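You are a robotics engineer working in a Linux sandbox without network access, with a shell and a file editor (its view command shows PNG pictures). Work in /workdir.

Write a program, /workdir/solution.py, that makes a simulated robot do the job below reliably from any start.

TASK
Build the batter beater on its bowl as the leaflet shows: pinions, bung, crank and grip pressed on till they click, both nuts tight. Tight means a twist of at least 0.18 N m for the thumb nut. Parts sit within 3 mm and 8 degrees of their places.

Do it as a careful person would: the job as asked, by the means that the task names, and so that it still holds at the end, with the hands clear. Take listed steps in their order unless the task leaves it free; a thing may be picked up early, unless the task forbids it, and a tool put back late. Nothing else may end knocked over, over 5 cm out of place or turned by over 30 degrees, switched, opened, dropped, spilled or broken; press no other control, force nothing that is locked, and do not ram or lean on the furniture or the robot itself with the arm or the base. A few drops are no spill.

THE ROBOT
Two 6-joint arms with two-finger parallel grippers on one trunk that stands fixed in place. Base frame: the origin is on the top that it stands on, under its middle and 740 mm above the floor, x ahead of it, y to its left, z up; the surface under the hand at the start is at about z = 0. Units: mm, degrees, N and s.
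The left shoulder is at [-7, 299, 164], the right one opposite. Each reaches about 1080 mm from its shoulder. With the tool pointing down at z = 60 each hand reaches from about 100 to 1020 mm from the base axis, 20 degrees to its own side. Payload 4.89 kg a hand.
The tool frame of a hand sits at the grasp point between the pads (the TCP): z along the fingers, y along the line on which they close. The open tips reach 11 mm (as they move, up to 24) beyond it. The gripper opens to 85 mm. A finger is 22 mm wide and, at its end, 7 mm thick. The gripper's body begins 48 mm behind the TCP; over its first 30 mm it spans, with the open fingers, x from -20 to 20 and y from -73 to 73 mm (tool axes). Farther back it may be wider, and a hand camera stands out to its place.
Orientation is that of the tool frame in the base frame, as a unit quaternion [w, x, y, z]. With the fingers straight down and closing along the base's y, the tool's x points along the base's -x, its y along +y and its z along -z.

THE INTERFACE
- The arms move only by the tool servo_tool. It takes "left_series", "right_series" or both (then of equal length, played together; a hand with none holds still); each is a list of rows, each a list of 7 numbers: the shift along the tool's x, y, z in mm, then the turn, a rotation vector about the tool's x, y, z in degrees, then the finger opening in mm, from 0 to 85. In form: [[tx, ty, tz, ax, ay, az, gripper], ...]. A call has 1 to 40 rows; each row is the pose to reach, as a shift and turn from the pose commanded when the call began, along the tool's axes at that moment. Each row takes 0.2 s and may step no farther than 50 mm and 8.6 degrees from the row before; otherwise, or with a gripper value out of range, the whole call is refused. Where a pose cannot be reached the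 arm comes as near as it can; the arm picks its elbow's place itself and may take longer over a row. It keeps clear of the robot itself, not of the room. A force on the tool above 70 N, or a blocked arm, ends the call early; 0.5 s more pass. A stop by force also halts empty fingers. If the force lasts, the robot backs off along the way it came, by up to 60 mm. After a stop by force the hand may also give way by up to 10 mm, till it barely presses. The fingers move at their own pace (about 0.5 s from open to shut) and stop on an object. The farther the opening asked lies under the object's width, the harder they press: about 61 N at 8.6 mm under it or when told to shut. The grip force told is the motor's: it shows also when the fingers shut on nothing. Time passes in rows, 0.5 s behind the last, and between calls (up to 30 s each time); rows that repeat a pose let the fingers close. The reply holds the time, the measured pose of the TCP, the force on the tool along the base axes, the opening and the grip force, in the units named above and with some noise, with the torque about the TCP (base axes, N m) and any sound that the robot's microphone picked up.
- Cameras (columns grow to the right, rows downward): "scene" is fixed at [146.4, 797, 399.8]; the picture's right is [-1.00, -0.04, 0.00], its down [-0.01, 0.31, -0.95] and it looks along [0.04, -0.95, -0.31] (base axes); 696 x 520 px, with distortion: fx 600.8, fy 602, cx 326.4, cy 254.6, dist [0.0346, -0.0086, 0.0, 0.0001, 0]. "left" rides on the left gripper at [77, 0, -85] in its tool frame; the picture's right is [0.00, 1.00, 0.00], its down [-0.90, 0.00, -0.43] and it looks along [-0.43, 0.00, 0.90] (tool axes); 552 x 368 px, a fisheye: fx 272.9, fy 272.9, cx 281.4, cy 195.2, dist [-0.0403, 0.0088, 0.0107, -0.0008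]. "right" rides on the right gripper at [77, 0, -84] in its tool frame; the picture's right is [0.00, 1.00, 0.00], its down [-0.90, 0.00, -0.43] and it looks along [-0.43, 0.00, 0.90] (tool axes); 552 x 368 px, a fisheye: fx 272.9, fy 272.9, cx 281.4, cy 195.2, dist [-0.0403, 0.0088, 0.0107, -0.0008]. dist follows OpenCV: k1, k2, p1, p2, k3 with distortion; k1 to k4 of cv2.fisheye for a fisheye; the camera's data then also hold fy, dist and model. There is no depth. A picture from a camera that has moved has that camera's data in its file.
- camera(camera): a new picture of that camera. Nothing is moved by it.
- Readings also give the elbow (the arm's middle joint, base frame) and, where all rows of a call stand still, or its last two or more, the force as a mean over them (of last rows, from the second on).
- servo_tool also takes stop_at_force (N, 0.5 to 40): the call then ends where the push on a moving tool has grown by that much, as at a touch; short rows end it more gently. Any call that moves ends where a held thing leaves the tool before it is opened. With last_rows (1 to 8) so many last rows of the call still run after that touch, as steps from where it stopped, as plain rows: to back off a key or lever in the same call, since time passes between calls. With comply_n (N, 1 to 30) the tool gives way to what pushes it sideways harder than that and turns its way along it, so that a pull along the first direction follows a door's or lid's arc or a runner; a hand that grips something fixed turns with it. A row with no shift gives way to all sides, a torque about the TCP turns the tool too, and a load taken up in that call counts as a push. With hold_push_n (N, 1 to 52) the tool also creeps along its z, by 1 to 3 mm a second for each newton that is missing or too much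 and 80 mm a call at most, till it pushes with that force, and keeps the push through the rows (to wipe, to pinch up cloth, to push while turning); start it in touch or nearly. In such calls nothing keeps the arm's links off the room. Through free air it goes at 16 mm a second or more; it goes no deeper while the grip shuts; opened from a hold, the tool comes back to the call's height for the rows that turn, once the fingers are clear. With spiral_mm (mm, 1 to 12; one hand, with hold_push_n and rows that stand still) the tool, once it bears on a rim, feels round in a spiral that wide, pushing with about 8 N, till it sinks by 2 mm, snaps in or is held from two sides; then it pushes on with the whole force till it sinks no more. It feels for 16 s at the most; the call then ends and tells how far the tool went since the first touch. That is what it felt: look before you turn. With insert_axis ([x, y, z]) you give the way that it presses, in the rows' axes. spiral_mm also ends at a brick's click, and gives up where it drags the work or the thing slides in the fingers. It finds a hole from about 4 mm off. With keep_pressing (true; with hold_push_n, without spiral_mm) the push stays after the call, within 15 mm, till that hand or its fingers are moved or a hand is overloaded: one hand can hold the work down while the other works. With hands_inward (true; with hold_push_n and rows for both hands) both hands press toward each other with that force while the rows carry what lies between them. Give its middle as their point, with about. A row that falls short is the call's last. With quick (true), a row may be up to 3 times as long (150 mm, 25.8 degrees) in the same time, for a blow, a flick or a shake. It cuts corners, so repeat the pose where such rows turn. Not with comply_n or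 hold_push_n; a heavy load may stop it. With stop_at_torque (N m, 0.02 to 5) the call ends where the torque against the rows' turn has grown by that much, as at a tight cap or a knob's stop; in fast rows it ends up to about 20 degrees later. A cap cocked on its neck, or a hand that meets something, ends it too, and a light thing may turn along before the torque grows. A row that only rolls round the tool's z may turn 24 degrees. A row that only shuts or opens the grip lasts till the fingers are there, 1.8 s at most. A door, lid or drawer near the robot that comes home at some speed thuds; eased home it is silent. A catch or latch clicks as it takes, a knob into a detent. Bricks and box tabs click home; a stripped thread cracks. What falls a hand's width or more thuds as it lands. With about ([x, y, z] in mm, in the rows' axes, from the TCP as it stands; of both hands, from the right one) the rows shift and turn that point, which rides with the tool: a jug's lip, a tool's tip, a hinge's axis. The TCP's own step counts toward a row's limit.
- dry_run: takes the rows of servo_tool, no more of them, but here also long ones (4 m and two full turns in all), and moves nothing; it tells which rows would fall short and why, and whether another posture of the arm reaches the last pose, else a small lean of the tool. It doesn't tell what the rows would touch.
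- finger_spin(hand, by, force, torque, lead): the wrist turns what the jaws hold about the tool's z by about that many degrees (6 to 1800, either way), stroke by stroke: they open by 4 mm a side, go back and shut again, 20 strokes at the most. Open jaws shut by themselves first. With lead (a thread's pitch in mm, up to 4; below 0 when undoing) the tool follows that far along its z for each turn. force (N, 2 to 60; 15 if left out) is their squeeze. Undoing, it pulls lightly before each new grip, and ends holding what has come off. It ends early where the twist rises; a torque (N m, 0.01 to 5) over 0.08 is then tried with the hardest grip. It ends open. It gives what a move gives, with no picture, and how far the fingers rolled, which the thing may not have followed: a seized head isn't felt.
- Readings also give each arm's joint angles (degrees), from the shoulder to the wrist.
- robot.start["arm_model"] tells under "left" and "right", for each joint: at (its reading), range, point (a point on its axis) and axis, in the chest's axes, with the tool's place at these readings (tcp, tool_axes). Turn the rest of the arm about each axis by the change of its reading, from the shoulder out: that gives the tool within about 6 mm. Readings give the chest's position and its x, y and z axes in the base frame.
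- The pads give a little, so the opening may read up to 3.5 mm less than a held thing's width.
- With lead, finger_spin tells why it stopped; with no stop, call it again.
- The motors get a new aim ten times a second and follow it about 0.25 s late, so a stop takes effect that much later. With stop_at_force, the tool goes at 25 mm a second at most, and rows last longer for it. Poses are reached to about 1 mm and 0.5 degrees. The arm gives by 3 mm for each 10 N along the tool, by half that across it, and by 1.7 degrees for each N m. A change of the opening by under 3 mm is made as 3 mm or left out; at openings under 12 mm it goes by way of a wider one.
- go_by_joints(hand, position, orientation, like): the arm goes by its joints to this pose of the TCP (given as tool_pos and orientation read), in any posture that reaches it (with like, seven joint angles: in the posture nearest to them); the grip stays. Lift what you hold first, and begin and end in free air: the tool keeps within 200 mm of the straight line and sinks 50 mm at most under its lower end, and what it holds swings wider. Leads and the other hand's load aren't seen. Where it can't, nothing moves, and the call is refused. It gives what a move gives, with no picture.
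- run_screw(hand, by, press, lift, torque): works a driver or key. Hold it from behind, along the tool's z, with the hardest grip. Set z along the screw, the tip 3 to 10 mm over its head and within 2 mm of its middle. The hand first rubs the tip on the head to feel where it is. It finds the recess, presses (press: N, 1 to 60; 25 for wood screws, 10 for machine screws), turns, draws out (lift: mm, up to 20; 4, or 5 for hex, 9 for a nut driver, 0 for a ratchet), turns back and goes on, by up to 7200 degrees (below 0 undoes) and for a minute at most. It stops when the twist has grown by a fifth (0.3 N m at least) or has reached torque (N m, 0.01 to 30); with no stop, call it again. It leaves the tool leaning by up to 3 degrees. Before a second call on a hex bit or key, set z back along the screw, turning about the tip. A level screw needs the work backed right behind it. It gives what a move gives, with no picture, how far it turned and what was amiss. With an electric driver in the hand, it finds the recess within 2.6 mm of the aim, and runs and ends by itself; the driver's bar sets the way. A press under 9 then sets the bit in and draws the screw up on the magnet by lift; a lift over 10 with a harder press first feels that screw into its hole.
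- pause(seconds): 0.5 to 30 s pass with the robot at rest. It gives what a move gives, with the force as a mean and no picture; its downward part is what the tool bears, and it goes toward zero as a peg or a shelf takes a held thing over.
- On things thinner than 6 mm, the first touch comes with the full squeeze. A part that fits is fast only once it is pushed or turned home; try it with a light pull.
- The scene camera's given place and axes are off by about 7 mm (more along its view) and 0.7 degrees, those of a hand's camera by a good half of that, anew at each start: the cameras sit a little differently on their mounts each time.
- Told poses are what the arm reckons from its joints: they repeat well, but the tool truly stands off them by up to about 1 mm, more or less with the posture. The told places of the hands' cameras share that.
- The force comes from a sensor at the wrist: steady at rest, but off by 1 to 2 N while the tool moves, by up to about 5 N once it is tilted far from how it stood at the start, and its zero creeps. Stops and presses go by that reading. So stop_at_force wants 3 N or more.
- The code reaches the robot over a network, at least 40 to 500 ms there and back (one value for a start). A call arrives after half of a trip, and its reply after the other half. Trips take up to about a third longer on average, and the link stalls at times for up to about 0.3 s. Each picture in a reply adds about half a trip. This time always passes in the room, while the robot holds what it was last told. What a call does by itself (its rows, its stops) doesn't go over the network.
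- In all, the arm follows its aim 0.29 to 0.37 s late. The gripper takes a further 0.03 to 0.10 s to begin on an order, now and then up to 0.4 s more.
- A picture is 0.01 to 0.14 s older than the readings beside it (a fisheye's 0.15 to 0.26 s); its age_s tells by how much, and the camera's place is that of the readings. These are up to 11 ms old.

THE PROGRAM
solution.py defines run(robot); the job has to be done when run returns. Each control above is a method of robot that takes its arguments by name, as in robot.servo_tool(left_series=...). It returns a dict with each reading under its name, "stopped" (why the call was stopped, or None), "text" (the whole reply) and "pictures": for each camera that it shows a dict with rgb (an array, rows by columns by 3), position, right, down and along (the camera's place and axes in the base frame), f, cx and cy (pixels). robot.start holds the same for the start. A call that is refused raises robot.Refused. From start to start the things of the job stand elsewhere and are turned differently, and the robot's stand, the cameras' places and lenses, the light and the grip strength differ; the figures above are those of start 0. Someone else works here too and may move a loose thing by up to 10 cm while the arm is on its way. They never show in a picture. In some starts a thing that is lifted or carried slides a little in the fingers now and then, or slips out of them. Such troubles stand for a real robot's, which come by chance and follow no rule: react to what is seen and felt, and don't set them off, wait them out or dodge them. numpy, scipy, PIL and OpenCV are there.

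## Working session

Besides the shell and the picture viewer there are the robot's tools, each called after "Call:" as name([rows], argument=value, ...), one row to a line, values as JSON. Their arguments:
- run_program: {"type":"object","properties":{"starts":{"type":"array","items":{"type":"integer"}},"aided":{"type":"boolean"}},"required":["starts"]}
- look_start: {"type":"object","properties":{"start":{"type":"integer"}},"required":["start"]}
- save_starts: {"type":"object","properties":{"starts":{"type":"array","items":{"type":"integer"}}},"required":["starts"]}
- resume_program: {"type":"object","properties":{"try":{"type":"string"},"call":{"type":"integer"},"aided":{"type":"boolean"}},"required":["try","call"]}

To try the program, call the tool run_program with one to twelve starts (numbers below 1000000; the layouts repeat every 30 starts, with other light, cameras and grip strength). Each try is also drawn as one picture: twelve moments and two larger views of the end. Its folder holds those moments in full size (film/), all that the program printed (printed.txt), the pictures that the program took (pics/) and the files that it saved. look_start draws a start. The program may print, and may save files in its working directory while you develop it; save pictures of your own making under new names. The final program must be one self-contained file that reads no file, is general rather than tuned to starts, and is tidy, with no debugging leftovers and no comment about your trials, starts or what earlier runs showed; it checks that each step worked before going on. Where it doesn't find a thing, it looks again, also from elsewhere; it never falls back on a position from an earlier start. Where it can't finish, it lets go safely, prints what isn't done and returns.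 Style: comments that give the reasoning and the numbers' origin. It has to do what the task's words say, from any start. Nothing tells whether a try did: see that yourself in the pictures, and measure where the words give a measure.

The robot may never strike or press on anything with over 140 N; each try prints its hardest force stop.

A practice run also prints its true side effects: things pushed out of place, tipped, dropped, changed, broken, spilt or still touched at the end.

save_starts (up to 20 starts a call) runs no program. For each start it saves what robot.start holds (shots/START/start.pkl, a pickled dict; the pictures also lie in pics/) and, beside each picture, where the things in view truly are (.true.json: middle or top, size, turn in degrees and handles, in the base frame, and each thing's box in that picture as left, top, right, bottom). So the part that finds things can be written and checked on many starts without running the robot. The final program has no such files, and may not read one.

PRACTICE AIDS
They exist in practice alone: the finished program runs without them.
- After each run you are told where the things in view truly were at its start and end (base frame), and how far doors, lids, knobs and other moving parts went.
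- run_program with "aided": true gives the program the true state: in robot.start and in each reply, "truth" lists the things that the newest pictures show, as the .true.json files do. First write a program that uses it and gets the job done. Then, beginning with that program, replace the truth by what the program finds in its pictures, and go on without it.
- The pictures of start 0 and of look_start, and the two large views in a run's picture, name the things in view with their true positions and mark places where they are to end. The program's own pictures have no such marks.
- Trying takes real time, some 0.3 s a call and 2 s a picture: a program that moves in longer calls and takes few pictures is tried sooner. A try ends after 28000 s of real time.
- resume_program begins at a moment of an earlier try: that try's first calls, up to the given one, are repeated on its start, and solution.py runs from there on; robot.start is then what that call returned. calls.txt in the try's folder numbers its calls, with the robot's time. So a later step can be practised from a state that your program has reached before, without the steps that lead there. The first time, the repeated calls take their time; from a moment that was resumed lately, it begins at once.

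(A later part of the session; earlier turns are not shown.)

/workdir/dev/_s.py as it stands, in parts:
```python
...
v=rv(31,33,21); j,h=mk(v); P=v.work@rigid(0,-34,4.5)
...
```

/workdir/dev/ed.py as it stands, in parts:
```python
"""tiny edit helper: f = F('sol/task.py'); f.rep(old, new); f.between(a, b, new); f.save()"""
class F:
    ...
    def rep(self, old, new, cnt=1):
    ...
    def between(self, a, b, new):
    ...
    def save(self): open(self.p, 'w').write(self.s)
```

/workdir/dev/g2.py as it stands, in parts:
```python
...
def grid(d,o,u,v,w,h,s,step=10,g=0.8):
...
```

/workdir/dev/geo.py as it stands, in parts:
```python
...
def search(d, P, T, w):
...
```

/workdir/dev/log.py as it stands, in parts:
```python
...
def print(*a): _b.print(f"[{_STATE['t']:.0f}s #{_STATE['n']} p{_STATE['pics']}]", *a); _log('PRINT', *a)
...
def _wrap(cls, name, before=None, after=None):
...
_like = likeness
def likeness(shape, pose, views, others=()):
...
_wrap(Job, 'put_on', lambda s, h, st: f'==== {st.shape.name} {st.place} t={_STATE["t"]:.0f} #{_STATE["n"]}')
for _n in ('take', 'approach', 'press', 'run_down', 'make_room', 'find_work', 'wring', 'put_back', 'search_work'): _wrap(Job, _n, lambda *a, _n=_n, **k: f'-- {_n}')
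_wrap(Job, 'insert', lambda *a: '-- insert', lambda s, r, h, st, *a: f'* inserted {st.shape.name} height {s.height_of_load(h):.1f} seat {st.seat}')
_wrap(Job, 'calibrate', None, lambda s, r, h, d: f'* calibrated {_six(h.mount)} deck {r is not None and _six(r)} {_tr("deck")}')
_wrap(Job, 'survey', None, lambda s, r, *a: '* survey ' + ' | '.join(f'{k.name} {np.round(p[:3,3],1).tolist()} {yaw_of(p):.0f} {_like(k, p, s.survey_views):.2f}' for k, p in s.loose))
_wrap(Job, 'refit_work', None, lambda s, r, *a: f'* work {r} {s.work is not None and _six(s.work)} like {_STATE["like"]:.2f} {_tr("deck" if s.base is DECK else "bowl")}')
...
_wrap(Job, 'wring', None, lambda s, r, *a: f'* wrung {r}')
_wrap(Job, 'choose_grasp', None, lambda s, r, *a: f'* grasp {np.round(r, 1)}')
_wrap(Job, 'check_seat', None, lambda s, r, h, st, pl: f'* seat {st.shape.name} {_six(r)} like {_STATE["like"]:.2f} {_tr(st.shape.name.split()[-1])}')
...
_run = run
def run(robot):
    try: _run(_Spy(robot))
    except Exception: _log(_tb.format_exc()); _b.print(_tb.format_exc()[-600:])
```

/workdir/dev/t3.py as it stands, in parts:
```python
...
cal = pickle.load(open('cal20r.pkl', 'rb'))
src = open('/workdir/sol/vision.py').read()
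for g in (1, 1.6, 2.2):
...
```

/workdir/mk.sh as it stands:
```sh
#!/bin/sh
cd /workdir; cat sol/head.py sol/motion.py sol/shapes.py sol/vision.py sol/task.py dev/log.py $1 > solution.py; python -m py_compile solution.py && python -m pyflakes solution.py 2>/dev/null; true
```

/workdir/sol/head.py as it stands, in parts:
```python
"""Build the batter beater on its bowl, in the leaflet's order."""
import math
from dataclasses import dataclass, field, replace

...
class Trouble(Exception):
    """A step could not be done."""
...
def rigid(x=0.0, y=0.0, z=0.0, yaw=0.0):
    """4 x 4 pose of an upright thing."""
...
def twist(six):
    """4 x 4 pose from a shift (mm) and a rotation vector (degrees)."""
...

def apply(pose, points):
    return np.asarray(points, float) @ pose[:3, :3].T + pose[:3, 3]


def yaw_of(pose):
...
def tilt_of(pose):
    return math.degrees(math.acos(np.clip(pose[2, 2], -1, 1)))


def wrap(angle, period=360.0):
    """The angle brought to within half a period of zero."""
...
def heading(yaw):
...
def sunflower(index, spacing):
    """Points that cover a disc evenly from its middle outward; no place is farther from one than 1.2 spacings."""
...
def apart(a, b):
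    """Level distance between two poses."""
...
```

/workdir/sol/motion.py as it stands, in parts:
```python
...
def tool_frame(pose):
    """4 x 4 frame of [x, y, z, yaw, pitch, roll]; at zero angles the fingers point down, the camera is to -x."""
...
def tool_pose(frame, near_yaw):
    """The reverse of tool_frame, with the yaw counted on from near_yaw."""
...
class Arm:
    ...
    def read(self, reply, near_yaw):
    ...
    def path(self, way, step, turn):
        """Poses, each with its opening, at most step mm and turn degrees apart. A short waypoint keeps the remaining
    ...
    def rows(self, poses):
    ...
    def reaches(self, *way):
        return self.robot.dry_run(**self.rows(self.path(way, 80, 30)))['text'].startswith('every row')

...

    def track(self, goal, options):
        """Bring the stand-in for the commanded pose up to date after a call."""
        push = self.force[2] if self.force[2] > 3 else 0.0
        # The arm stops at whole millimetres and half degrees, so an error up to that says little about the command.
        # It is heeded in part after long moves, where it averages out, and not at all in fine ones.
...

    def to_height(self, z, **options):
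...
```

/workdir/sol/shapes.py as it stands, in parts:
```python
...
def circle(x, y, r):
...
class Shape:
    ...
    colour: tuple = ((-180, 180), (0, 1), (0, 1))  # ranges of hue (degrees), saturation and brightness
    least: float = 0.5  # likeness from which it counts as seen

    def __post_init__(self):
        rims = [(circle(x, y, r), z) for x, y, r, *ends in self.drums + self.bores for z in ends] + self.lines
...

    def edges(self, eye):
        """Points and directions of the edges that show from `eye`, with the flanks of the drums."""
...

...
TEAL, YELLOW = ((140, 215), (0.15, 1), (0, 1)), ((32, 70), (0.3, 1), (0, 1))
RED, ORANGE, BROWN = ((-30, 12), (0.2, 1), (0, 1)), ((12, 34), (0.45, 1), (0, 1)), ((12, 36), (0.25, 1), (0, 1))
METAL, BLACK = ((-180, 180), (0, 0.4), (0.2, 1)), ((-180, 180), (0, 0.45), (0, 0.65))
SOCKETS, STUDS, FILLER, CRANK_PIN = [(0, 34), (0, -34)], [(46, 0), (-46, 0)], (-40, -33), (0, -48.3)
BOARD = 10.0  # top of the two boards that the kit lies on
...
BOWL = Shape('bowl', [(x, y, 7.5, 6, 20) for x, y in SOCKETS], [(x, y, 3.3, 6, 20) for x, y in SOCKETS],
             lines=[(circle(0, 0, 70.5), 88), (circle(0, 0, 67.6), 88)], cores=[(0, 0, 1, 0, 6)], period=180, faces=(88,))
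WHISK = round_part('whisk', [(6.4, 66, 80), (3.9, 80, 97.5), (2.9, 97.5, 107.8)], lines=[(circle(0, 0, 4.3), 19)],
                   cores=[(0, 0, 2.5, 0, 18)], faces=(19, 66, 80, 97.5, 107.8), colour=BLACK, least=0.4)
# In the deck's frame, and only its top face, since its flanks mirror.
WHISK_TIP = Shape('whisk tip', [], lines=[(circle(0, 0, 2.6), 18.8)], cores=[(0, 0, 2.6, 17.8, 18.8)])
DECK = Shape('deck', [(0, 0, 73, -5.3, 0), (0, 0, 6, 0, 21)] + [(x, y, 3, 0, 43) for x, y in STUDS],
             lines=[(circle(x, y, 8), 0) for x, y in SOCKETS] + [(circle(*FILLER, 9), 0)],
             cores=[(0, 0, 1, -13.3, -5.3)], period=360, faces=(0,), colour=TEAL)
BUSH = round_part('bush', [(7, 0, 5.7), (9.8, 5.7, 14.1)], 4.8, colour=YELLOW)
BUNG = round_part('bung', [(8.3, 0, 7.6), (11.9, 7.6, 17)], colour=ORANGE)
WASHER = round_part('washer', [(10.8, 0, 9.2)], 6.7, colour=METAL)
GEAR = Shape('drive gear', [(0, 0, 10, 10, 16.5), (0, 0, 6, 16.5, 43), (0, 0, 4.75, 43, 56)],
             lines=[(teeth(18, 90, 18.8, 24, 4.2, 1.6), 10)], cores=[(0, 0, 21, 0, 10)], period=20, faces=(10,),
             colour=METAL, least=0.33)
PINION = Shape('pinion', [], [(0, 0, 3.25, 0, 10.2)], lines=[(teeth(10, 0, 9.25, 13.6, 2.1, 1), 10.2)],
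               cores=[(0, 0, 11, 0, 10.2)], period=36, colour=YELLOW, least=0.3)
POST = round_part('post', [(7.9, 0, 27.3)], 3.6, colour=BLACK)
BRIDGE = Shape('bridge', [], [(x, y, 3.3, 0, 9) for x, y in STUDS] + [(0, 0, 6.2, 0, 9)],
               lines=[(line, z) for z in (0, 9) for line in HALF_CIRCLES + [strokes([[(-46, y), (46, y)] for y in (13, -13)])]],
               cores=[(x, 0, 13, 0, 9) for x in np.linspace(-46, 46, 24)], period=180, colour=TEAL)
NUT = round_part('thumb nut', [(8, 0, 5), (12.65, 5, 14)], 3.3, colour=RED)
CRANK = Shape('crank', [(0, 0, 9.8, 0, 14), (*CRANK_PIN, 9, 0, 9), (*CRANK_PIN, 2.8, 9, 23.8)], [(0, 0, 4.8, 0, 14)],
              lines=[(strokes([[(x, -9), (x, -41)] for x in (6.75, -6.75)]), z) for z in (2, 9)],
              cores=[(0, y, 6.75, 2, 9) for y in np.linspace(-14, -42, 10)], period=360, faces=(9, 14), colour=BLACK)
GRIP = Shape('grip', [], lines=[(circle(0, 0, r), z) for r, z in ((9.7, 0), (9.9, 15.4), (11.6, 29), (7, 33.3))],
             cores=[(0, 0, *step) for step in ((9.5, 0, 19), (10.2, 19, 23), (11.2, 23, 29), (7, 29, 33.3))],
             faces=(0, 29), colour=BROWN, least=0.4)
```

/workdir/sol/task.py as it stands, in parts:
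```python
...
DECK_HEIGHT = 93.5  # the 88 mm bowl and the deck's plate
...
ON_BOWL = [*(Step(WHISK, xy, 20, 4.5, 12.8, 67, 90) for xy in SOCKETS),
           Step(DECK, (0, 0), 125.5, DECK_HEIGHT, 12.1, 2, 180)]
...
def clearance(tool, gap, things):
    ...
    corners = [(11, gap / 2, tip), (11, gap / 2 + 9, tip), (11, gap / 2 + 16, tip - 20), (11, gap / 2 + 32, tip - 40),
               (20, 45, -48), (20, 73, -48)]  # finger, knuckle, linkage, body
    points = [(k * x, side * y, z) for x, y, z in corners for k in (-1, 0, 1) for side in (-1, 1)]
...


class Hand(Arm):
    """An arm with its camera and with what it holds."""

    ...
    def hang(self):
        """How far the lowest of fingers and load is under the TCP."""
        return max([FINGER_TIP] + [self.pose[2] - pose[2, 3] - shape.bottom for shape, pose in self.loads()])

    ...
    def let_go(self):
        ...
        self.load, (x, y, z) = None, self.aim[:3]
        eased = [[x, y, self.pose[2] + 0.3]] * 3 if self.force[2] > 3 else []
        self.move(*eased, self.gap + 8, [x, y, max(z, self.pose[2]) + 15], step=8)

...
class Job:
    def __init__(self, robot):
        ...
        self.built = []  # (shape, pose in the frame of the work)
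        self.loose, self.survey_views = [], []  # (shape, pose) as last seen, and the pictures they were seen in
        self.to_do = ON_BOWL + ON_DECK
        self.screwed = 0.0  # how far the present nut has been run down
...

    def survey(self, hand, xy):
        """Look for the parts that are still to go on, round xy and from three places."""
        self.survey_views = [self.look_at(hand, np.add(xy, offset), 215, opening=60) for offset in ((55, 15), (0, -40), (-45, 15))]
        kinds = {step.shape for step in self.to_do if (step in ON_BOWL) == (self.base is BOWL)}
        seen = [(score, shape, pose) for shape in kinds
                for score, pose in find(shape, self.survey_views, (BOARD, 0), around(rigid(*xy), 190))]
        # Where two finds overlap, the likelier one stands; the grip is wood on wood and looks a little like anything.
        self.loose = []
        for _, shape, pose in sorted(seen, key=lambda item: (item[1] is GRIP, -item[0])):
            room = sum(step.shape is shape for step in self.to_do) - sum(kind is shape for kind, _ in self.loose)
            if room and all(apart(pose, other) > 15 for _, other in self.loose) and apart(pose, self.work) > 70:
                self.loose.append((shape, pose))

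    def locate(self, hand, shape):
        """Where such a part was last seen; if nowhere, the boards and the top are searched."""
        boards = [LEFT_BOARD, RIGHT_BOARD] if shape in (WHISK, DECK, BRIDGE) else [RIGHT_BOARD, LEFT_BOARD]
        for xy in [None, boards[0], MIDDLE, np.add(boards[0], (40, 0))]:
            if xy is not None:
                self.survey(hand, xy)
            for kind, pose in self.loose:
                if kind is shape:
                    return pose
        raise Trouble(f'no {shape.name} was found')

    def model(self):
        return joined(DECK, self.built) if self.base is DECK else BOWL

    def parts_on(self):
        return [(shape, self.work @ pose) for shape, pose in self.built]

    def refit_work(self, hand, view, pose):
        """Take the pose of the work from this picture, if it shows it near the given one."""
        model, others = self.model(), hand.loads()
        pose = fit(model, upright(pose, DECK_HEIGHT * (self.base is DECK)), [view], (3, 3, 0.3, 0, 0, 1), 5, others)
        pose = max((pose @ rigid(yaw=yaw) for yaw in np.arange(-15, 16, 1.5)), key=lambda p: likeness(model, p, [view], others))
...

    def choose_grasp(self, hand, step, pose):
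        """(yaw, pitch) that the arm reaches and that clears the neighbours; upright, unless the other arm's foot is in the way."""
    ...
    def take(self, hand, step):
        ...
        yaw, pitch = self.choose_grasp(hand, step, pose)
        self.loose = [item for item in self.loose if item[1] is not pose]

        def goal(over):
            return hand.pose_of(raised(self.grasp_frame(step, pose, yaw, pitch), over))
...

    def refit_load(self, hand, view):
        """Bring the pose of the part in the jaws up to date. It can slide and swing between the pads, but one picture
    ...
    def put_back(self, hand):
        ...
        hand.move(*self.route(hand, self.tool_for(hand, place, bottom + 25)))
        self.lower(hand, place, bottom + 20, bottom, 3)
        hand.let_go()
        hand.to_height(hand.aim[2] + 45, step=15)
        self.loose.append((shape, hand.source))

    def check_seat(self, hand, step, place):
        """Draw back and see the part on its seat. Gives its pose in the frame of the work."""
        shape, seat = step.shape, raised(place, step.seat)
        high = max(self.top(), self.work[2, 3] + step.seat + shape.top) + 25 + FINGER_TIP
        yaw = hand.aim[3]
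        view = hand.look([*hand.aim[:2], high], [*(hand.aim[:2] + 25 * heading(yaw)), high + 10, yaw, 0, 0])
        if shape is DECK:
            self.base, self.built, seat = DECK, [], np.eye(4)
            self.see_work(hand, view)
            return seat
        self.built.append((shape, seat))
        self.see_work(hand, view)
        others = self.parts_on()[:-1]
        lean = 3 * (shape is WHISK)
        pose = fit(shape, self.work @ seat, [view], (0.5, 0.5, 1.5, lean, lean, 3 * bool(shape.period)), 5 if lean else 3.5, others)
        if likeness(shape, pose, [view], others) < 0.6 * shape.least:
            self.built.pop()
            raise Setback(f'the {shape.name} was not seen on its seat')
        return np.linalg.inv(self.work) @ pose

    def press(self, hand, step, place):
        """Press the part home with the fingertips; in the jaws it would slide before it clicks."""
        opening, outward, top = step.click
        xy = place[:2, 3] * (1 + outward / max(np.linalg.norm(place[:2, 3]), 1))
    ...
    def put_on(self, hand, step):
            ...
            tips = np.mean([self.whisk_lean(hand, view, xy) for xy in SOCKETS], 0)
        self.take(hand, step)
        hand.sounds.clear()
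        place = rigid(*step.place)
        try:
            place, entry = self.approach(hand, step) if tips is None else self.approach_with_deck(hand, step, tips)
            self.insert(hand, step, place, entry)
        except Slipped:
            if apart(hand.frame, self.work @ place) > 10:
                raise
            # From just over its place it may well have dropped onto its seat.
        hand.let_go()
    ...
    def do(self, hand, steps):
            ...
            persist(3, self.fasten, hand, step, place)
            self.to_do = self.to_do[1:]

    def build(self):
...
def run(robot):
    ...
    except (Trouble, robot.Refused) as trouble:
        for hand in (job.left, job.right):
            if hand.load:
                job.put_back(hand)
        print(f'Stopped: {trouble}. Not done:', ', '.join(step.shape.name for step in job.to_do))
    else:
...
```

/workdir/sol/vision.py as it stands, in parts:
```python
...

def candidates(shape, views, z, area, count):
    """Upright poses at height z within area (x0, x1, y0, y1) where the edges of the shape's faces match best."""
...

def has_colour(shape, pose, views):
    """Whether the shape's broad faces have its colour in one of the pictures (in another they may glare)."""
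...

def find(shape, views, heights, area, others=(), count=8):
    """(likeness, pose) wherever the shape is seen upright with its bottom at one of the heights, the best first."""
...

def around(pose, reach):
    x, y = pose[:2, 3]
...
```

View /workdir/m.png

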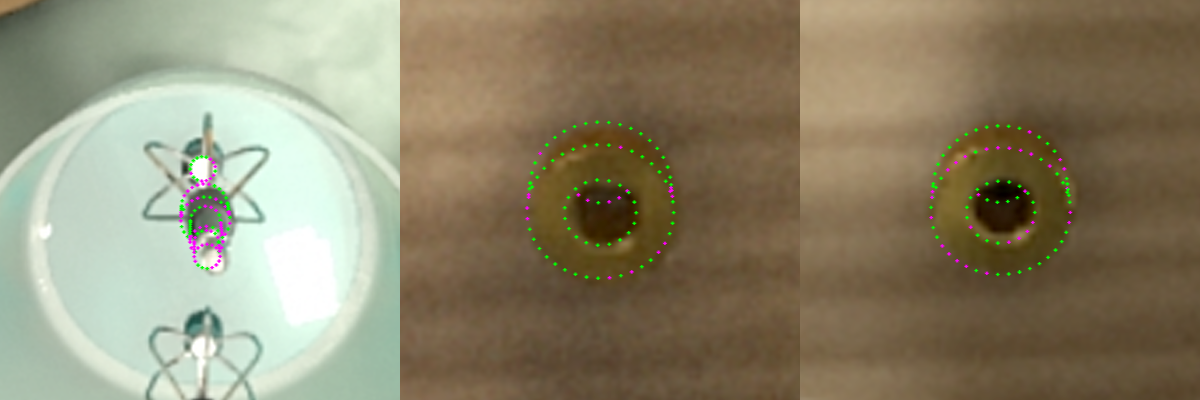

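```bash
cd /workdir && mkdir -p bak && cp -r sol bak/sol_031 && cd dev && python - <<'E'
from ed import F
f=F('sol/head.py')
f.rep('''def apply(pose, points):''','''def tipped(tilt, z=0.0):
    """4 x 4 pose of a thing that is tipped about its y axis."""
    return twist([0, 0, z, 0, tilt, 0])


def apply(pose, points):''')
f.rep('''    return math.degrees(math.acos(np.clip(pose[2, 2], -1, 1)))''','''    """The reverse of tipped, in whole degrees from -179 to 180."""
    return -round(wrap(round(math.degrees(math.atan2(pose[2, 0], pose[2, 2])))))''').save()

f=F('sol/motion.py')
f.rep('''        return self.robot.dry_run(**self.rows(self.path(way, 80, 30)))['text'].startswith('every row')''',
'''        """Whether the arm can go this way. Only the rows' ends are tried, so the last 110 mm down are cut fine."""
        *way, goal = way
        descent = [np.add(goal, [0, 0, over, 0, 0, 0]) for over in range(110, -1, -10)]
        return self.robot.dry_run(**self.rows(self.path(way + descent, 80, 30)[-40:]))['text'].startswith('every row')''')
f.rep('''        push = self.force[2] if self.force[2] > 3 else 0.0
''','''        push = self.push()
''')
f.rep('''    def track(self, goal, options):''','''    def push(self):
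        """The force with which the tool presses down; a reading is off by up to 3 N, or 6 N if the tool leans far."""
        return self.force[2] if self.force[2] > (3 if abs(self.pose[4]) < 20 else 7) else 0.0

    def track(self, goal, options):''').save()

f=F('sol/shapes.py')
f.rep('''    least: float = 0.5  # likeness from which it counts as seen
''','''    least: float = 0.5  # likeness from which it counts as seen
    falls: dict = field(default_factory=dict)  # how else it can lie: tilt about its y axis, and its origin's height then
''')
f.rep("colour=BLACK, least=0.4)\n# In the deck","colour=BLACK, least=0.4, falls={104: 29})\n# In the deck")
f.rep("4.8, colour=YELLOW)","4.8, colour=YELLOW, falls={90: 9.8, 180: 14.1})")
f.rep("(11.9, 7.6, 17)], colour=ORANGE)","(11.9, 7.6, 17)], colour=ORANGE, falls={90: 11.9, 180: 17})")
f.rep("6.7, colour=METAL)","6.7, colour=METAL, falls={90: 10.8})")
f.rep("colour=METAL, least=0.33)","colour=METAL, least=0.33, falls={113: 26})")
f.rep("3.6, colour=BLACK)","3.6, colour=BLACK, falls={90: 7.9})")
f.rep("3.3, colour=RED)","3.3, colour=RED, falls={90: 12.65, 180: 14})")
f.rep("period=360, faces=(9, 14), colour=BLACK)","period=360, faces=(9, 14), colour=BLACK,\n              falls={90: 9.8, -90: 9.8})")
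f.rep("faces=(0, 29), colour=BROWN, least=0.4)","faces=(0, 29), colour=BROWN, least=0.4, falls={86: 9.7})")
f.save()

f=F('sol/vision.py')
f.between('''def candidates(shape''','''def has_colour''','''def stencil(cells, directions, size):
    """Spectrum of a pattern of edges, whose places and directions are complex numbers."""
    pattern = np.zeros(size, np.complex64)
    np.add.at(pattern, (np.rint(cells.imag).astype(int), np.rint(cells.real).astype(int)), (1j * directions) ** 2)
    return fft.fft2(pattern).conj()


def best_matches(spectrum_at, yaws, area, pad, count):
    """(match, x, y, yaw) at the peaks within the area (x0, x1, y0, y1). spectrum_at(xs, ys, size) gives a function
    of the yaw, which gives the spectrum of the match on that grid."""
    xs, ys = (np.arange(math.floor(low) - pad, high + pad) for low, high in (area[:2], area[2:]))
    size = [fft.next_fast_len(len(v)) for v in (ys, xs)]
    spectrum, best, best_yaw = spectrum_at(xs, ys, size), np.full(size, -np.inf), np.zeros(size)
    for yaw in yaws:
        match = fft.ifft2(spectrum(yaw)).real
        best_yaw[match > best] = yaw
        best = np.maximum(best, match)
    best, peaks = best[pad:len(ys) - pad, pad:len(xs) - pad].copy(), []
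    for _ in range(count):
        row, column = np.unravel_index(best.argmax(), best.shape)
        if best[row, column] > 0:
            peaks.append((best[row, column], xs[pad + column], ys[pad + row], best_yaw[pad + row, pad + column]))
        cv2.circle(best, (int(column), int(row)), 3, 0.0, -1)
    return peaks


def candidates(shape, views, z, area, count):
    """Upright poses at height z where the edges of the shape's faces match best."""
    points, directions = shape.points[:, :2] @ [1, 1j], shape.directions[:, :2] @ [1, 1j]

    def spectrum_at(xs, ys, size):
        faces = [(shape.points[:, 2] == face, fft.fft2(level_edges(views, z + face, xs, ys), size)) for face in shape.faces]
        return lambda yaw: sum(seen * stencil(points[on] * turn, directions[on] * turn, size)
                               for on, seen in faces for turn in [complex(*heading(yaw))])

    return [rigid(x, y, z, yaw) for _, x, y, yaw in best_matches(spectrum_at, turns(shape), area, math.ceil(shape.radius) + 2, count)]


def cast(eye, points, z):
    """Where the points fall on the level plane at z, seen from the eye; as complex numbers."""
    return (eye + (points - eye) * (z - eye[2]) / (points[:, 2:] - eye[2]))[:, :2] @ [1, 1j]


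def fallen_candidates(shape, view, stance, area, count):
    """Where the shape's outline in this stance, turned any way, matches best. The outline changes with the side that
    it is seen from, so the area is searched in tiles of 60 mm."""
    middle = apply(stance, shape.points).mean(0)
    stance, eye, peaks = rigid(*-middle[:2]) @ stance, view.frame[:3, 3], []
    span = np.linalg.norm(apply(stance, shape.points) - [0, 0, middle[2]], axis=1).max()
    yaws = np.linspace(0, 360, 1 if tilt_of(stance) == 180 else max(18, round(1.5 * span)), endpoint=False)
    for x, y in itertools.product(np.arange(area[0] + 30, area[1] + 29, 60), np.arange(area[2] + 30, area[3] + 29, 60)):
        def outline(yaw, size):
            pose = rigid(x, y, 0, yaw) @ stance
            local, directions = shape.edges(apply(np.linalg.inv(pose), eye))
            cells, ahead = (cast(eye, apply(pose, points), middle[2]) for points in (local, local + directions))
            return stencil(cells - complex(x, y), ahead - cells, size) / (np.abs(ahead - cells) ** 2).sum()

        def spectrum_at(xs, ys, size):
            seen = fft.fft2(level_edges([view], middle[2], xs, ys), size)
            return lambda yaw: seen * outline(yaw, size)

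        peaks += best_matches(spectrum_at, yaws, around(rigid(x, y), 30), math.ceil(1.5 * span) + 2, 3)
    return [rigid(x, y, 0, yaw) @ stance for _, x, y, yaw in sorted(peaks, reverse=True)[:count]]


''')
f.between('''def find(shape''','''def around''','''def distinct(shape, views, poses, others, least):
    """(likeness, pose) of those poses that are like enough and of the right colour, the best first and each place once."""
    found = sorted(((likeness(shape, pose, views, others), pose) for pose in poses), key=lambda item: -item[0])
    found = [(score, pose) for score, pose in found if score > least and has_colour(shape, pose, views)]
    return [(score, pose) for i, (score, pose) in enumerate(found) if all(overlap(shape, pose, shape, p) < 0 for _, p in found[:i])]


def find(shape, views, heights, area, others=(), count=8, least=None):
    """Wherever the shape is seen upright with its bottom at one of the heights."""
    poses = []
    for z in heights:
        for pose in candidates(shape, views, z - shape.bottom, area, count):
            if shape.period and shape.radius > 70:  # a rim alone doesn't tell the turn
                pose = max((pose @ rigid(yaw=yaw) for yaw in turns(shape)), key=lambda p: likeness(shape, p, views, others))
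            poses.append(fit(shape, pose, views, (1.5, 1.5, 0, 0, 0, 3 * bool(shape.period)), 3.5, others))
    return distinct(shape, views, poses, others, least or shape.least)


def fit_fallen(shape, pose, views, reach=3.5, others=()):
    return fit(shape, pose, views, (2, 2, 0, 0, 0, 6), reach, others, about=rigid(*shape.middle(pose)))


def find_fallen(shape, views, heights, area, others=(), count=6):
    """Wherever the shape is seen on its side or its head, on one of the heights."""
    poses = [fit_fallen(shape, pose, views, 3.5, others) for z in heights for tilt, height in shape.falls.items() for view in views[:2]
             for pose in fallen_candidates(shape, view, tipped(tilt, z + height), area, count)]
    return distinct(shape, views, poses, others, 0.8 * shape.least)


def overlap(shape, pose, other, place):
    """Above zero if the middles of two parts are too near for both to be there."""
    return 15 - np.linalg.norm((shape.middle(pose) - other.middle(place))[:2])


''').save()
f=F('sol/shapes.py')
f.rep('''    def edges(self, eye):''','''    def middle(self, pose):
        return apply(pose, (self.points.min(0) + self.points.max(0)) / 2)

    def edges(self, eye):''').save()
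F('sol/head.py').rep("import math\n","import itertools\nimport math\n").save()

f=F('sol/task.py')
f.rep('''               (20, 45, -48), (20, 73, -48)]  # finger, knuckle, linkage, body''','''               (20, 45, -48), (20, 73, -48), (38, 45, -80), (38, 38, -120), (38, 38, -160)]  # finger, linkage, body, wrist''')
f.rep('''        return max([FINGER_TIP] + [self.pose[2] - pose[2, 3] - shape.bottom for shape, pose in self.loads()])''',
'''        return max([FINGER_TIP] + [self.pose[2] - apply(pose, [*shape.points, (0, 0, shape.bottom)])[:, 2].min() for shape, pose in self.loads()])''')
f.rep("* 3 if self.force[2] > 3 else []","* 3 if self.push() else []")
f.rep('''        self.loose, self.survey_views = [], []  # (shape, pose) as last seen, and the pictures they were seen in
''','''        self.loose = []  # (shape, pose) as last seen
        self.fell = {}  # the kinds of part that may no longer stand upright, and where to look for them
        self.barred = []  # the hand's goals on the way to which it got stuck
''')
f.between("    def survey(self","    def model(self",'''    def survey(self, hand, xy):
        """Look for the parts that are still to go on, round xy and from three places."""
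        views = [self.look_at(hand, np.add(xy, offset), 215, opening=60) for offset in ((55, 15), (-45, 15), (0, -40))]
        kinds = {step.shape for step in self.to_do if (step in ON_BOWL) == (self.base is BOWL)}
        work, seen = [(self.model(), self.work)], []
        for shape in kinds:
            finds = find(shape, views, (BOARD, 0), around(rigid(*xy), 190))
            if shape in self.fell:
                finds += find_fallen(shape, views, (BOARD, 0), around(rigid(*xy), 150))
            finds = [item for item in finds if apart(item[1], self.work) > 70]
            if shape in self.fell and self.base is DECK:
                finds += [item for search in (find, find_fallen) for item in search(shape, views, [DECK_HEIGHT], around(self.work, 60), work)]
            seen += [(score, shape, pose) for score, pose in finds]
        # Where two finds overlap, the likelier one stands; the grip is wood on wood and looks a little like anything.
        self.loose = []
        for _, shape, pose in sorted(seen, key=lambda item: (item[1] is GRIP, -item[0])):
            room = sum(step.shape is shape for step in self.to_do) - sum(kind is shape for kind, _ in self.loose)
            if room and all(overlap(shape, pose, *other) < 0 for other in self.loose + self.parts_on()):
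                self.loose.append((shape, pose))

    def locate(self, hand, shape):
        """Where such a part was last seen; if nowhere, its board and the top are searched."""
        board = np.array(LEFT_BOARD if shape in (WHISK, DECK, BRIDGE) else RIGHT_BOARD)
        for xy in [None, self.fell.get(shape, board), board + (40, 0), MIDDLE, board * (1.8, 0.6), board * (1.6, 1.4), board * (1, -1)]:
            if xy is not None:
                self.survey(hand, xy)
            for kind, pose in self.loose:
                if kind is shape:
                    return pose
            if xy is not None:
                self.fell.setdefault(shape, board)
        raise Trouble(f'no {shape.name} was found')

''')
f.between("    def choose_grasp","    def refit_load",'''    def choose_way(self, hand, frames, opening):
        """The number of the first of these tool frames that clears the neighbours and that the arm reaches."""
        things = [*self.loose, (WHOLE_BOWL, upright(self.work, 0)), (self.model(), self.work), *self.parts_on()]
        rooms = [min(clearance(frame, opening, things), 3) for frame in frames]
        for i in sorted(range(len(frames)), key=lambda i: -rooms[i]):
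            goal = hand.pose_of(frames[i])
            if rooms[i] > -2 and all(np.abs(goal - other).max() > 4 for other in self.barred) and hand.reaches(*self.route(hand, goal)):
                return i
        raise Setback('the hand found no way to the part')

    def reach_down(self, hand, goal):
        if not hand.move(goal + [0, 0, 60, 0, 0, 0], goal, step=5, rest=SETTLE, stop_at_force=5):
            self.barred.append(goal)
            raise Setback('the fingers met something on their way down')

    def shut_on(self, hand, step, pose, goal):
        centring = [goal] * 3 if np.linalg.norm(goal[:3] - hand.pose[:3]) > 0.8 else []
        hand.move(*centring, 0)
        if abs(hand.gap - step.width) > 3:
            gap = hand.gap
            hand.let_go()
            raise Setback(f'the jaws shut to {gap:.1f} mm on the {step.shape.name}')
        hand.load, hand.held = step, np.linalg.inv(hand.frame) @ pose

    def take(self, hand, step, pose):
        """Take a standing part from above; the hand leans a little only where the other arm's foot is in the way."""
        shape, ways = step.shape, [(hand.yaw * turn, pitch) for pitch in (0, 5, -5, 10, -10) for turn in (1, 1.5, 2, 0.65, 2.35)]
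        way = ways[self.choose_way(hand, [self.grasp_frame(step, pose, *way) for way in ways], step.width + 16)]

        def goal(over):
            return hand.pose_of(raised(self.grasp_frame(step, pose, *way), over))

        views = [hand.look(*self.route(hand, goal(70)), opening=step.width + 16)]
        seen = find(shape, views, [pose[2, 3] + shape.bottom], around(pose, 5), count=3, least=0.6 * shape.least)  # the hand shades it
        if not seen:
            raise Setback(f'the {shape.name} was no longer there')
        pose = seen[0][1]
        self.reach_down(hand, goal(0))
        # Seen from two heights, the part's height comes out as well, and so its place along the fingers' width.
        views.append(hand.view())
        pose = fit(shape, pose, views, (1, 1, 1, 0.2, 0.2, 3 * bool(shape.period)), 3.5)
        if likeness(shape, pose, views[1:]) < 0.5 * shape.least:
            raise Setback(f'the {shape.name} was not between the fingers')
        # Of the part's like turns, the one is kept that puts the hand at step.yaw over the work.
        extra = goal(0)[3] - step.yaw - yaw_of(pose)
        pose, middle = pose @ rigid(yaw=extra - (wrap(extra, shape.period) if shape.period else 0)), hand.held[1, 3]
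        self.shut_on(hand, step, pose, goal(0))
        hand.held[1, 3], hand.source = np.clip(middle, -1, 1), pose  # the jaws centre it as they did the last part
        hand.to_height(hand.aim[2] + 25, step=10)

    def tip_up(self, hand, step, pose):
        """Take a fallen part with a leaning hand and set it down with the hand leaning the other way: on its foot
        if it lay on its side, on its side if it stood on its head."""
        shape, before = step.shape, tilt_of(pose)
        after = 90 if before == 180 else 0
        width, grips = leaning_grips(shape, before, after)
        step, ground = replace(step, width=width), pose[2, 3] - shape.falls[before]
        ways = [(pose @ rigid(yaw=yaw), grip) for grip in grips for yaw in range(0, 360, 45 if before == 180 else 360)]
        pose, grip = ways[self.choose_way(hand, [pose @ grip for pose, grip in ways], width + 16)]
        views = [hand.look(*self.route(hand, hand.pose_of(raised(pose @ grip, 70))), opening=min(width + 16, 85))]
        pose = fit_fallen(shape, pose, views, 5)
        if likeness(shape, pose, views) < 0.6 * shape.least:
            raise Setback(f'the fallen {shape.name} was no longer there')
        self.reach_down(hand, hand.pose_of(pose @ grip))
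        pose = fit_fallen(shape, pose, views + [hand.view()])
        self.shut_on(hand, step, pose, hand.pose_of(pose @ grip))
        # Its own place is free again, and a whisk can stand nowhere else.
        spots = [hand.source[:3, 3]] * (hand.source is not None) + [(*shape.middle(pose)[:2], ground)] * (shape is not WHISK)
        places = [rigid(*spot, yaw) @ tipped(after, shape.falls.get(after, 0)) for spot in spots for yaw in range(0, 360, 30)]
        places.sort(key=lambda place: (place @ np.linalg.inv(hand.held))[0, 2] < -0.3)  # rather not lean toward the leaflet
        hand.source = pose
        hand.to_height(self.top() + 25 + FINGER_TIP + step.tips, step=20)
        hand.source = places[self.choose_way(hand, [place @ np.linalg.inv(hand.held) for place in places], width + 8)]
        self.fell[shape] = hand.source[:2, 3]
        self.put_back(hand)

    def fetch(self, hand, step):
        """Find the part and take it. After anything unforeseen, all loose parts are looked for anew."""
        for _ in range(3):
            pose = self.locate(hand, step.shape)
            others, self.loose = [item for item in self.loose if item[1] is not pose], []
            try:
                self.loose = others
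                if abs(tilt_of(pose)) < 45:
                    return self.take(hand, step, pose)
                self.tip_up(hand, step, pose)
            except Setback:
                self.loose = []
                raise
            self.loose = []
        raise Setback(f'the {step.shape.name} did not stay on its foot')

''')
f.rep('''            others, self.loose = [item for item in self.loose if item[1] is not pose], []
            try:
                self.loose = others
''','''            self.loose = [item for item in self.loose if item[1] is not pose]
            try:
''')
f.rep('''class Hand(Arm):''','''def leaning_grips(shape, before, after):
    """The width of a fallen part, and two tool frames in its frame with which it can be tipped from one tilt to the
    other about the line on which the jaws close. The hand leans by 30 degrees at most while its camera is underneath,
    and the corners of the fingertips stay 1.5 mm over the ground in both stances. Tall parts are taken by the shaft."""
    floors = {tilt: 1.5 - height for tilt, height in shape.falls.items()} | {0: 0.6 * shape.top if shape.top > 40 else 1.5}
    _, y, radius, _, _ = shape.solids[shape.solids[:, 4] > floors[0] + 3].T
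    low, high, side, grips = (y - radius).min(), (y + radius).max(), np.sign(before), []
    ups = np.array([tipped(tilt)[2, :3] for tilt in (before, after)])
    for tilt, yaw in ((before - 30 * side, 90 + 90 * side), (after + 30 * side, 90 - 90 * side)):
        grip = tipped(-tilt) @ tool_frame([0, 0, 0, yaw, 0, 0])
        heights = [floors[before], floors[after]] + 11 * np.abs(ups @ grip[:3, 0])
        grip[:3, 3] = np.linalg.solve([*ups, (0, 1, 0)], [*heights, (low + high) / 2])
        grips.append(grip @ rigid(z=-tip_reach(high - low)))
    return high - low, grips


class Hand(Arm):''')
f.rep('''        self.lower(hand, place, bottom + 20, bottom, 3)
''','''        if shape is WHISK:  # its foot has to find the stand
            self.refit_load(hand, hand.look())
        self.lower(hand, place, bottom + 20, bottom, 3)
''')
f.rep('''        self.loose.append((shape, hand.source))
''','''        self.loose = []
''')
f.between("    def check_seat","    def press(",'''    def check_seat(self, hand, step, place):
        """Draw back and see the part on its seat, if need be from other places. Gives its pose on the work."""
        shape, seat, (x, y, _, yaw, _, _) = step.shape, raised(place, step.seat), hand.aim
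        high = max(self.top(), self.work[2, 3] + step.seat + shape.top) + 25 + FINGER_TIP
        leans = [sunflower(i, 0.45) for i in range(70 if shape is WHISK else 1)]  # a whisk has 3.7 degrees of play
        for shift in (25, -15, 60):
            view = hand.look([*hand.aim[:2], high], [*((x, y) + shift * heading(yaw)), high + 10, yaw, 0, 0])
            if shape is DECK:
                self.base, self.built = DECK, []
                self.see_work(hand, view)
                return np.eye(4)
            self.built.append((shape, seat))
            self.see_work(hand, view)
            others, lean = self.parts_on()[:-1], 0.5 * (shape is WHISK)
            pose = max((self.work @ seat @ twist([0, 0, 0, *angles, 0]) for angles in leans), key=lambda p: likeness(shape, p, [view], others))
            pose = fit(shape, pose, [view], (0.5, 0.5, 1.5, lean, lean, 3 * bool(shape.period)), 3.5, others)
            if likeness(shape, pose, [view], others) > 0.6 * shape.least:
                return np.linalg.inv(self.work) @ pose
            self.built.pop()
        self.fell[shape], self.loose = self.work[:2, 3], []
        raise Setback(f'the {shape.name} was not seen on its seat')

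''')
f.rep('''        self.take(hand, step)
        hand.sounds.clear()
        place = rigid(*step.place)
        try:
            place, entry =''','''        place = rigid(*step.place)
        try:
            self.fetch(hand, step)
            hand.sounds.clear()
            place, entry =''')
f.rep('''            if apart(hand.frame, self.work @ place) > 10:
                raise
''','''            self.fell[step.shape], self.loose = hand.pose[:2], []
            if apart(hand.frame, self.work @ place) > 10:
                raise
''')
f.rep('''            self.to_do = self.to_do[1:]
''','''            self.to_do, self.barred = self.to_do[1:], []
''')
f.rep('''        for hand in (job.left, job.right):
            if hand.load:
                job.put_back(hand)
''','''        job.give_up()
''')
f.rep('''

def run(robot):''','''
    def give_up(self):
        """Set down what is held and draw the hands clear."""
        for hand in (self.left, self.right):
            with contextlib.suppress(Setback, self.refused):
                if hand.load:
                    self.put_back(hand)
                hand.to_height(max(hand.aim[2], 260))


def run(robot):''')
f.rep("self.refused","hand.robot.Refused")
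f.save()
F('sol/head.py').rep("import itertools\n","import contextlib\nimport itertools\n").save()
f=F('dev/log.py')
f.rep('''{yaw_of(p):.0f} {_like(k, p, s.survey_views):.2f}' for k, p in s.loose))''','''{yaw_of(p):.0f} t{tilt_of(p)}' for k, p in s.loose))''')
f.rep('''_wrap(Job, 'choose_grasp', None, lambda s, r, *a: f'* grasp {np.round(r, 1)}')''','''_wrap(Job, 'choose_way', None, lambda s, r, h, fr, o: f'* grasp {np.round(h.pose_of(fr[r])[3:5], 1)}')''')
f.rep("for _n in ('take',","for _n in ('tip_up', 'take',").save()
E
cd /workdir && ./p.sh <<'E'
import re,glob
print([tilt_of(rigid(1,2,3,40)@tipped(t)) for t in (0,90,-90,180,113,-180)])
for sh in (BUSH,GEAR,CRANK,WHISK,NUT):
  for b in sh.falls:
    a=90 if b==180 else 0; w,G=leaning_grips(sh,b,a)
    for g in G:
        o=[]
        for t in (b,a):
            T=tipped(t,sh.falls.get(t,0))@g; r=tip_reach(w)
            o+=[tool_pose(T,0)[3:5].round(), round(apply(T,[(11,0,r),(-11,0,r)])[:,2].min(),1), round(apply(T,[77,0,-85])[2])]
        print(sh.name,b,round(w,1),*o)
# fallen crank
V=[rv(31,36,n) for n in (119,120,121)]; t=time.time()
print([(round(float(s),2),CRANK.middle(p).round(),tilt_of(p)) for s,p in find_fallen(CRANK,V,(10,0),around(rigid(225,-113),150))],time.time()-t)
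# whisk seat scores: present / absent
out=[]
for d in sorted(glob.glob('/workdir/runs/031_start*')):
    L=open(d+'/log.txt').read().split('\n'); s=int(d.split('start')[1]); k=0
    for i,l in enumerate(L):
        if l.startswith('* inserted whisk'):
            n=int(next(re.match(r'  pic p(\d+)',x)[1] for x in L[i:] if x.startswith('  pic'))); v=rv(31,s,n); j,h=mk(v); j.refit_work(h,v,v.work)
            for q in range(k,2):
                seat=j.work@rigid(*SOCKETS[q],4.5); p=max((seat@twist([0,0,0,*sunflower(i,.45),0]) for i in range(70)),key=lambda p:likeness(WHISK,p,[v]))
                out.append((q==k,round(float(likeness(WHISK,fit(WHISK,p,[v],(.5,.5,1.5,.5,.5,0),3.5),[v])),2)))
            k+=1
print(sorted(out))
E
```

```text
[0, 90, -90, 180, 113, 180]
bush 90 19.6 [-180.   30.] 1.5 63 [-180.  -60.] 1.5 132
bush 90 19.6 [  0. -60.] 1.5 132 [ 0. 30.] 1.5 63
bush 180 19.6 [-180.   30.] 1.5 63 [-180.  -60.] 1.5 132
bush 180 19.6 [  0. -60.] 1.5 132 [ 0. 30.] 1.5 63
drive gear 113 12.0 [-180.   30.] 1.5 63 [180. -83.] 33.6 134
drive gear 113 12.0 [  0. -83.] 1.5 102 [ 0. 30.] 33.6 95
crank 90 67.1 [-180.   30.] 1.5 56 [-180.  -60.] 1.5 128
crank 90 67.1 [  0. -60.] 1.5 128 [ 0. 30.] 1.5 56
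crank -90 67.1 [ 0. 30.] 1.5 56 [  0. -60.] 1.5 128
crank -90 67.1 [-180.  -60.] 1.5 128 [-180.   30.] 1.5 56
whisk 104 12.8 [-180.   30.] 1.5 63 [-180.  -74.] 64.7 179
whisk 104 12.8 [  0. -74.] 1.5 116 [ 0. 30.] 64.7 126
thumb nut 90 25.3 [-180.   30.] 1.5 63 [-180.  -60.] 1.5 132
thumb nut 90 25.3 [  0. -60.] 1.5 132 [ 0. 30.] 1.5 63
thumb nut 180 25.3 [-180.   30.] 1.5 63 [-180.  -60.] 1.5 132
thumb nut 180 25.3 [  0. -60.] 1.5 132 [ 0. 30.] 1.5 63
[(0.53, array([ 306., -115.,   10.]), -90)] 10.160976886749268
[(False, 0.49), (False, 0.5), (False, 0.54), (False, 0.55), (False, 0.59), (False, 0.59), (False, 0.59), (False, 0.6), (True, 0.45), (True, 0.47), (True, 0.48), (True, 0.51), (True, 0.52), (True, 0.52), (True, 0.53), (True, 0.54), (True, 0.55), (True, 0.55), (True, 0.56), (True, 0.57), (True, 0.57), (True, 0.58), (True, 0.58), (True, 0.6)]
```

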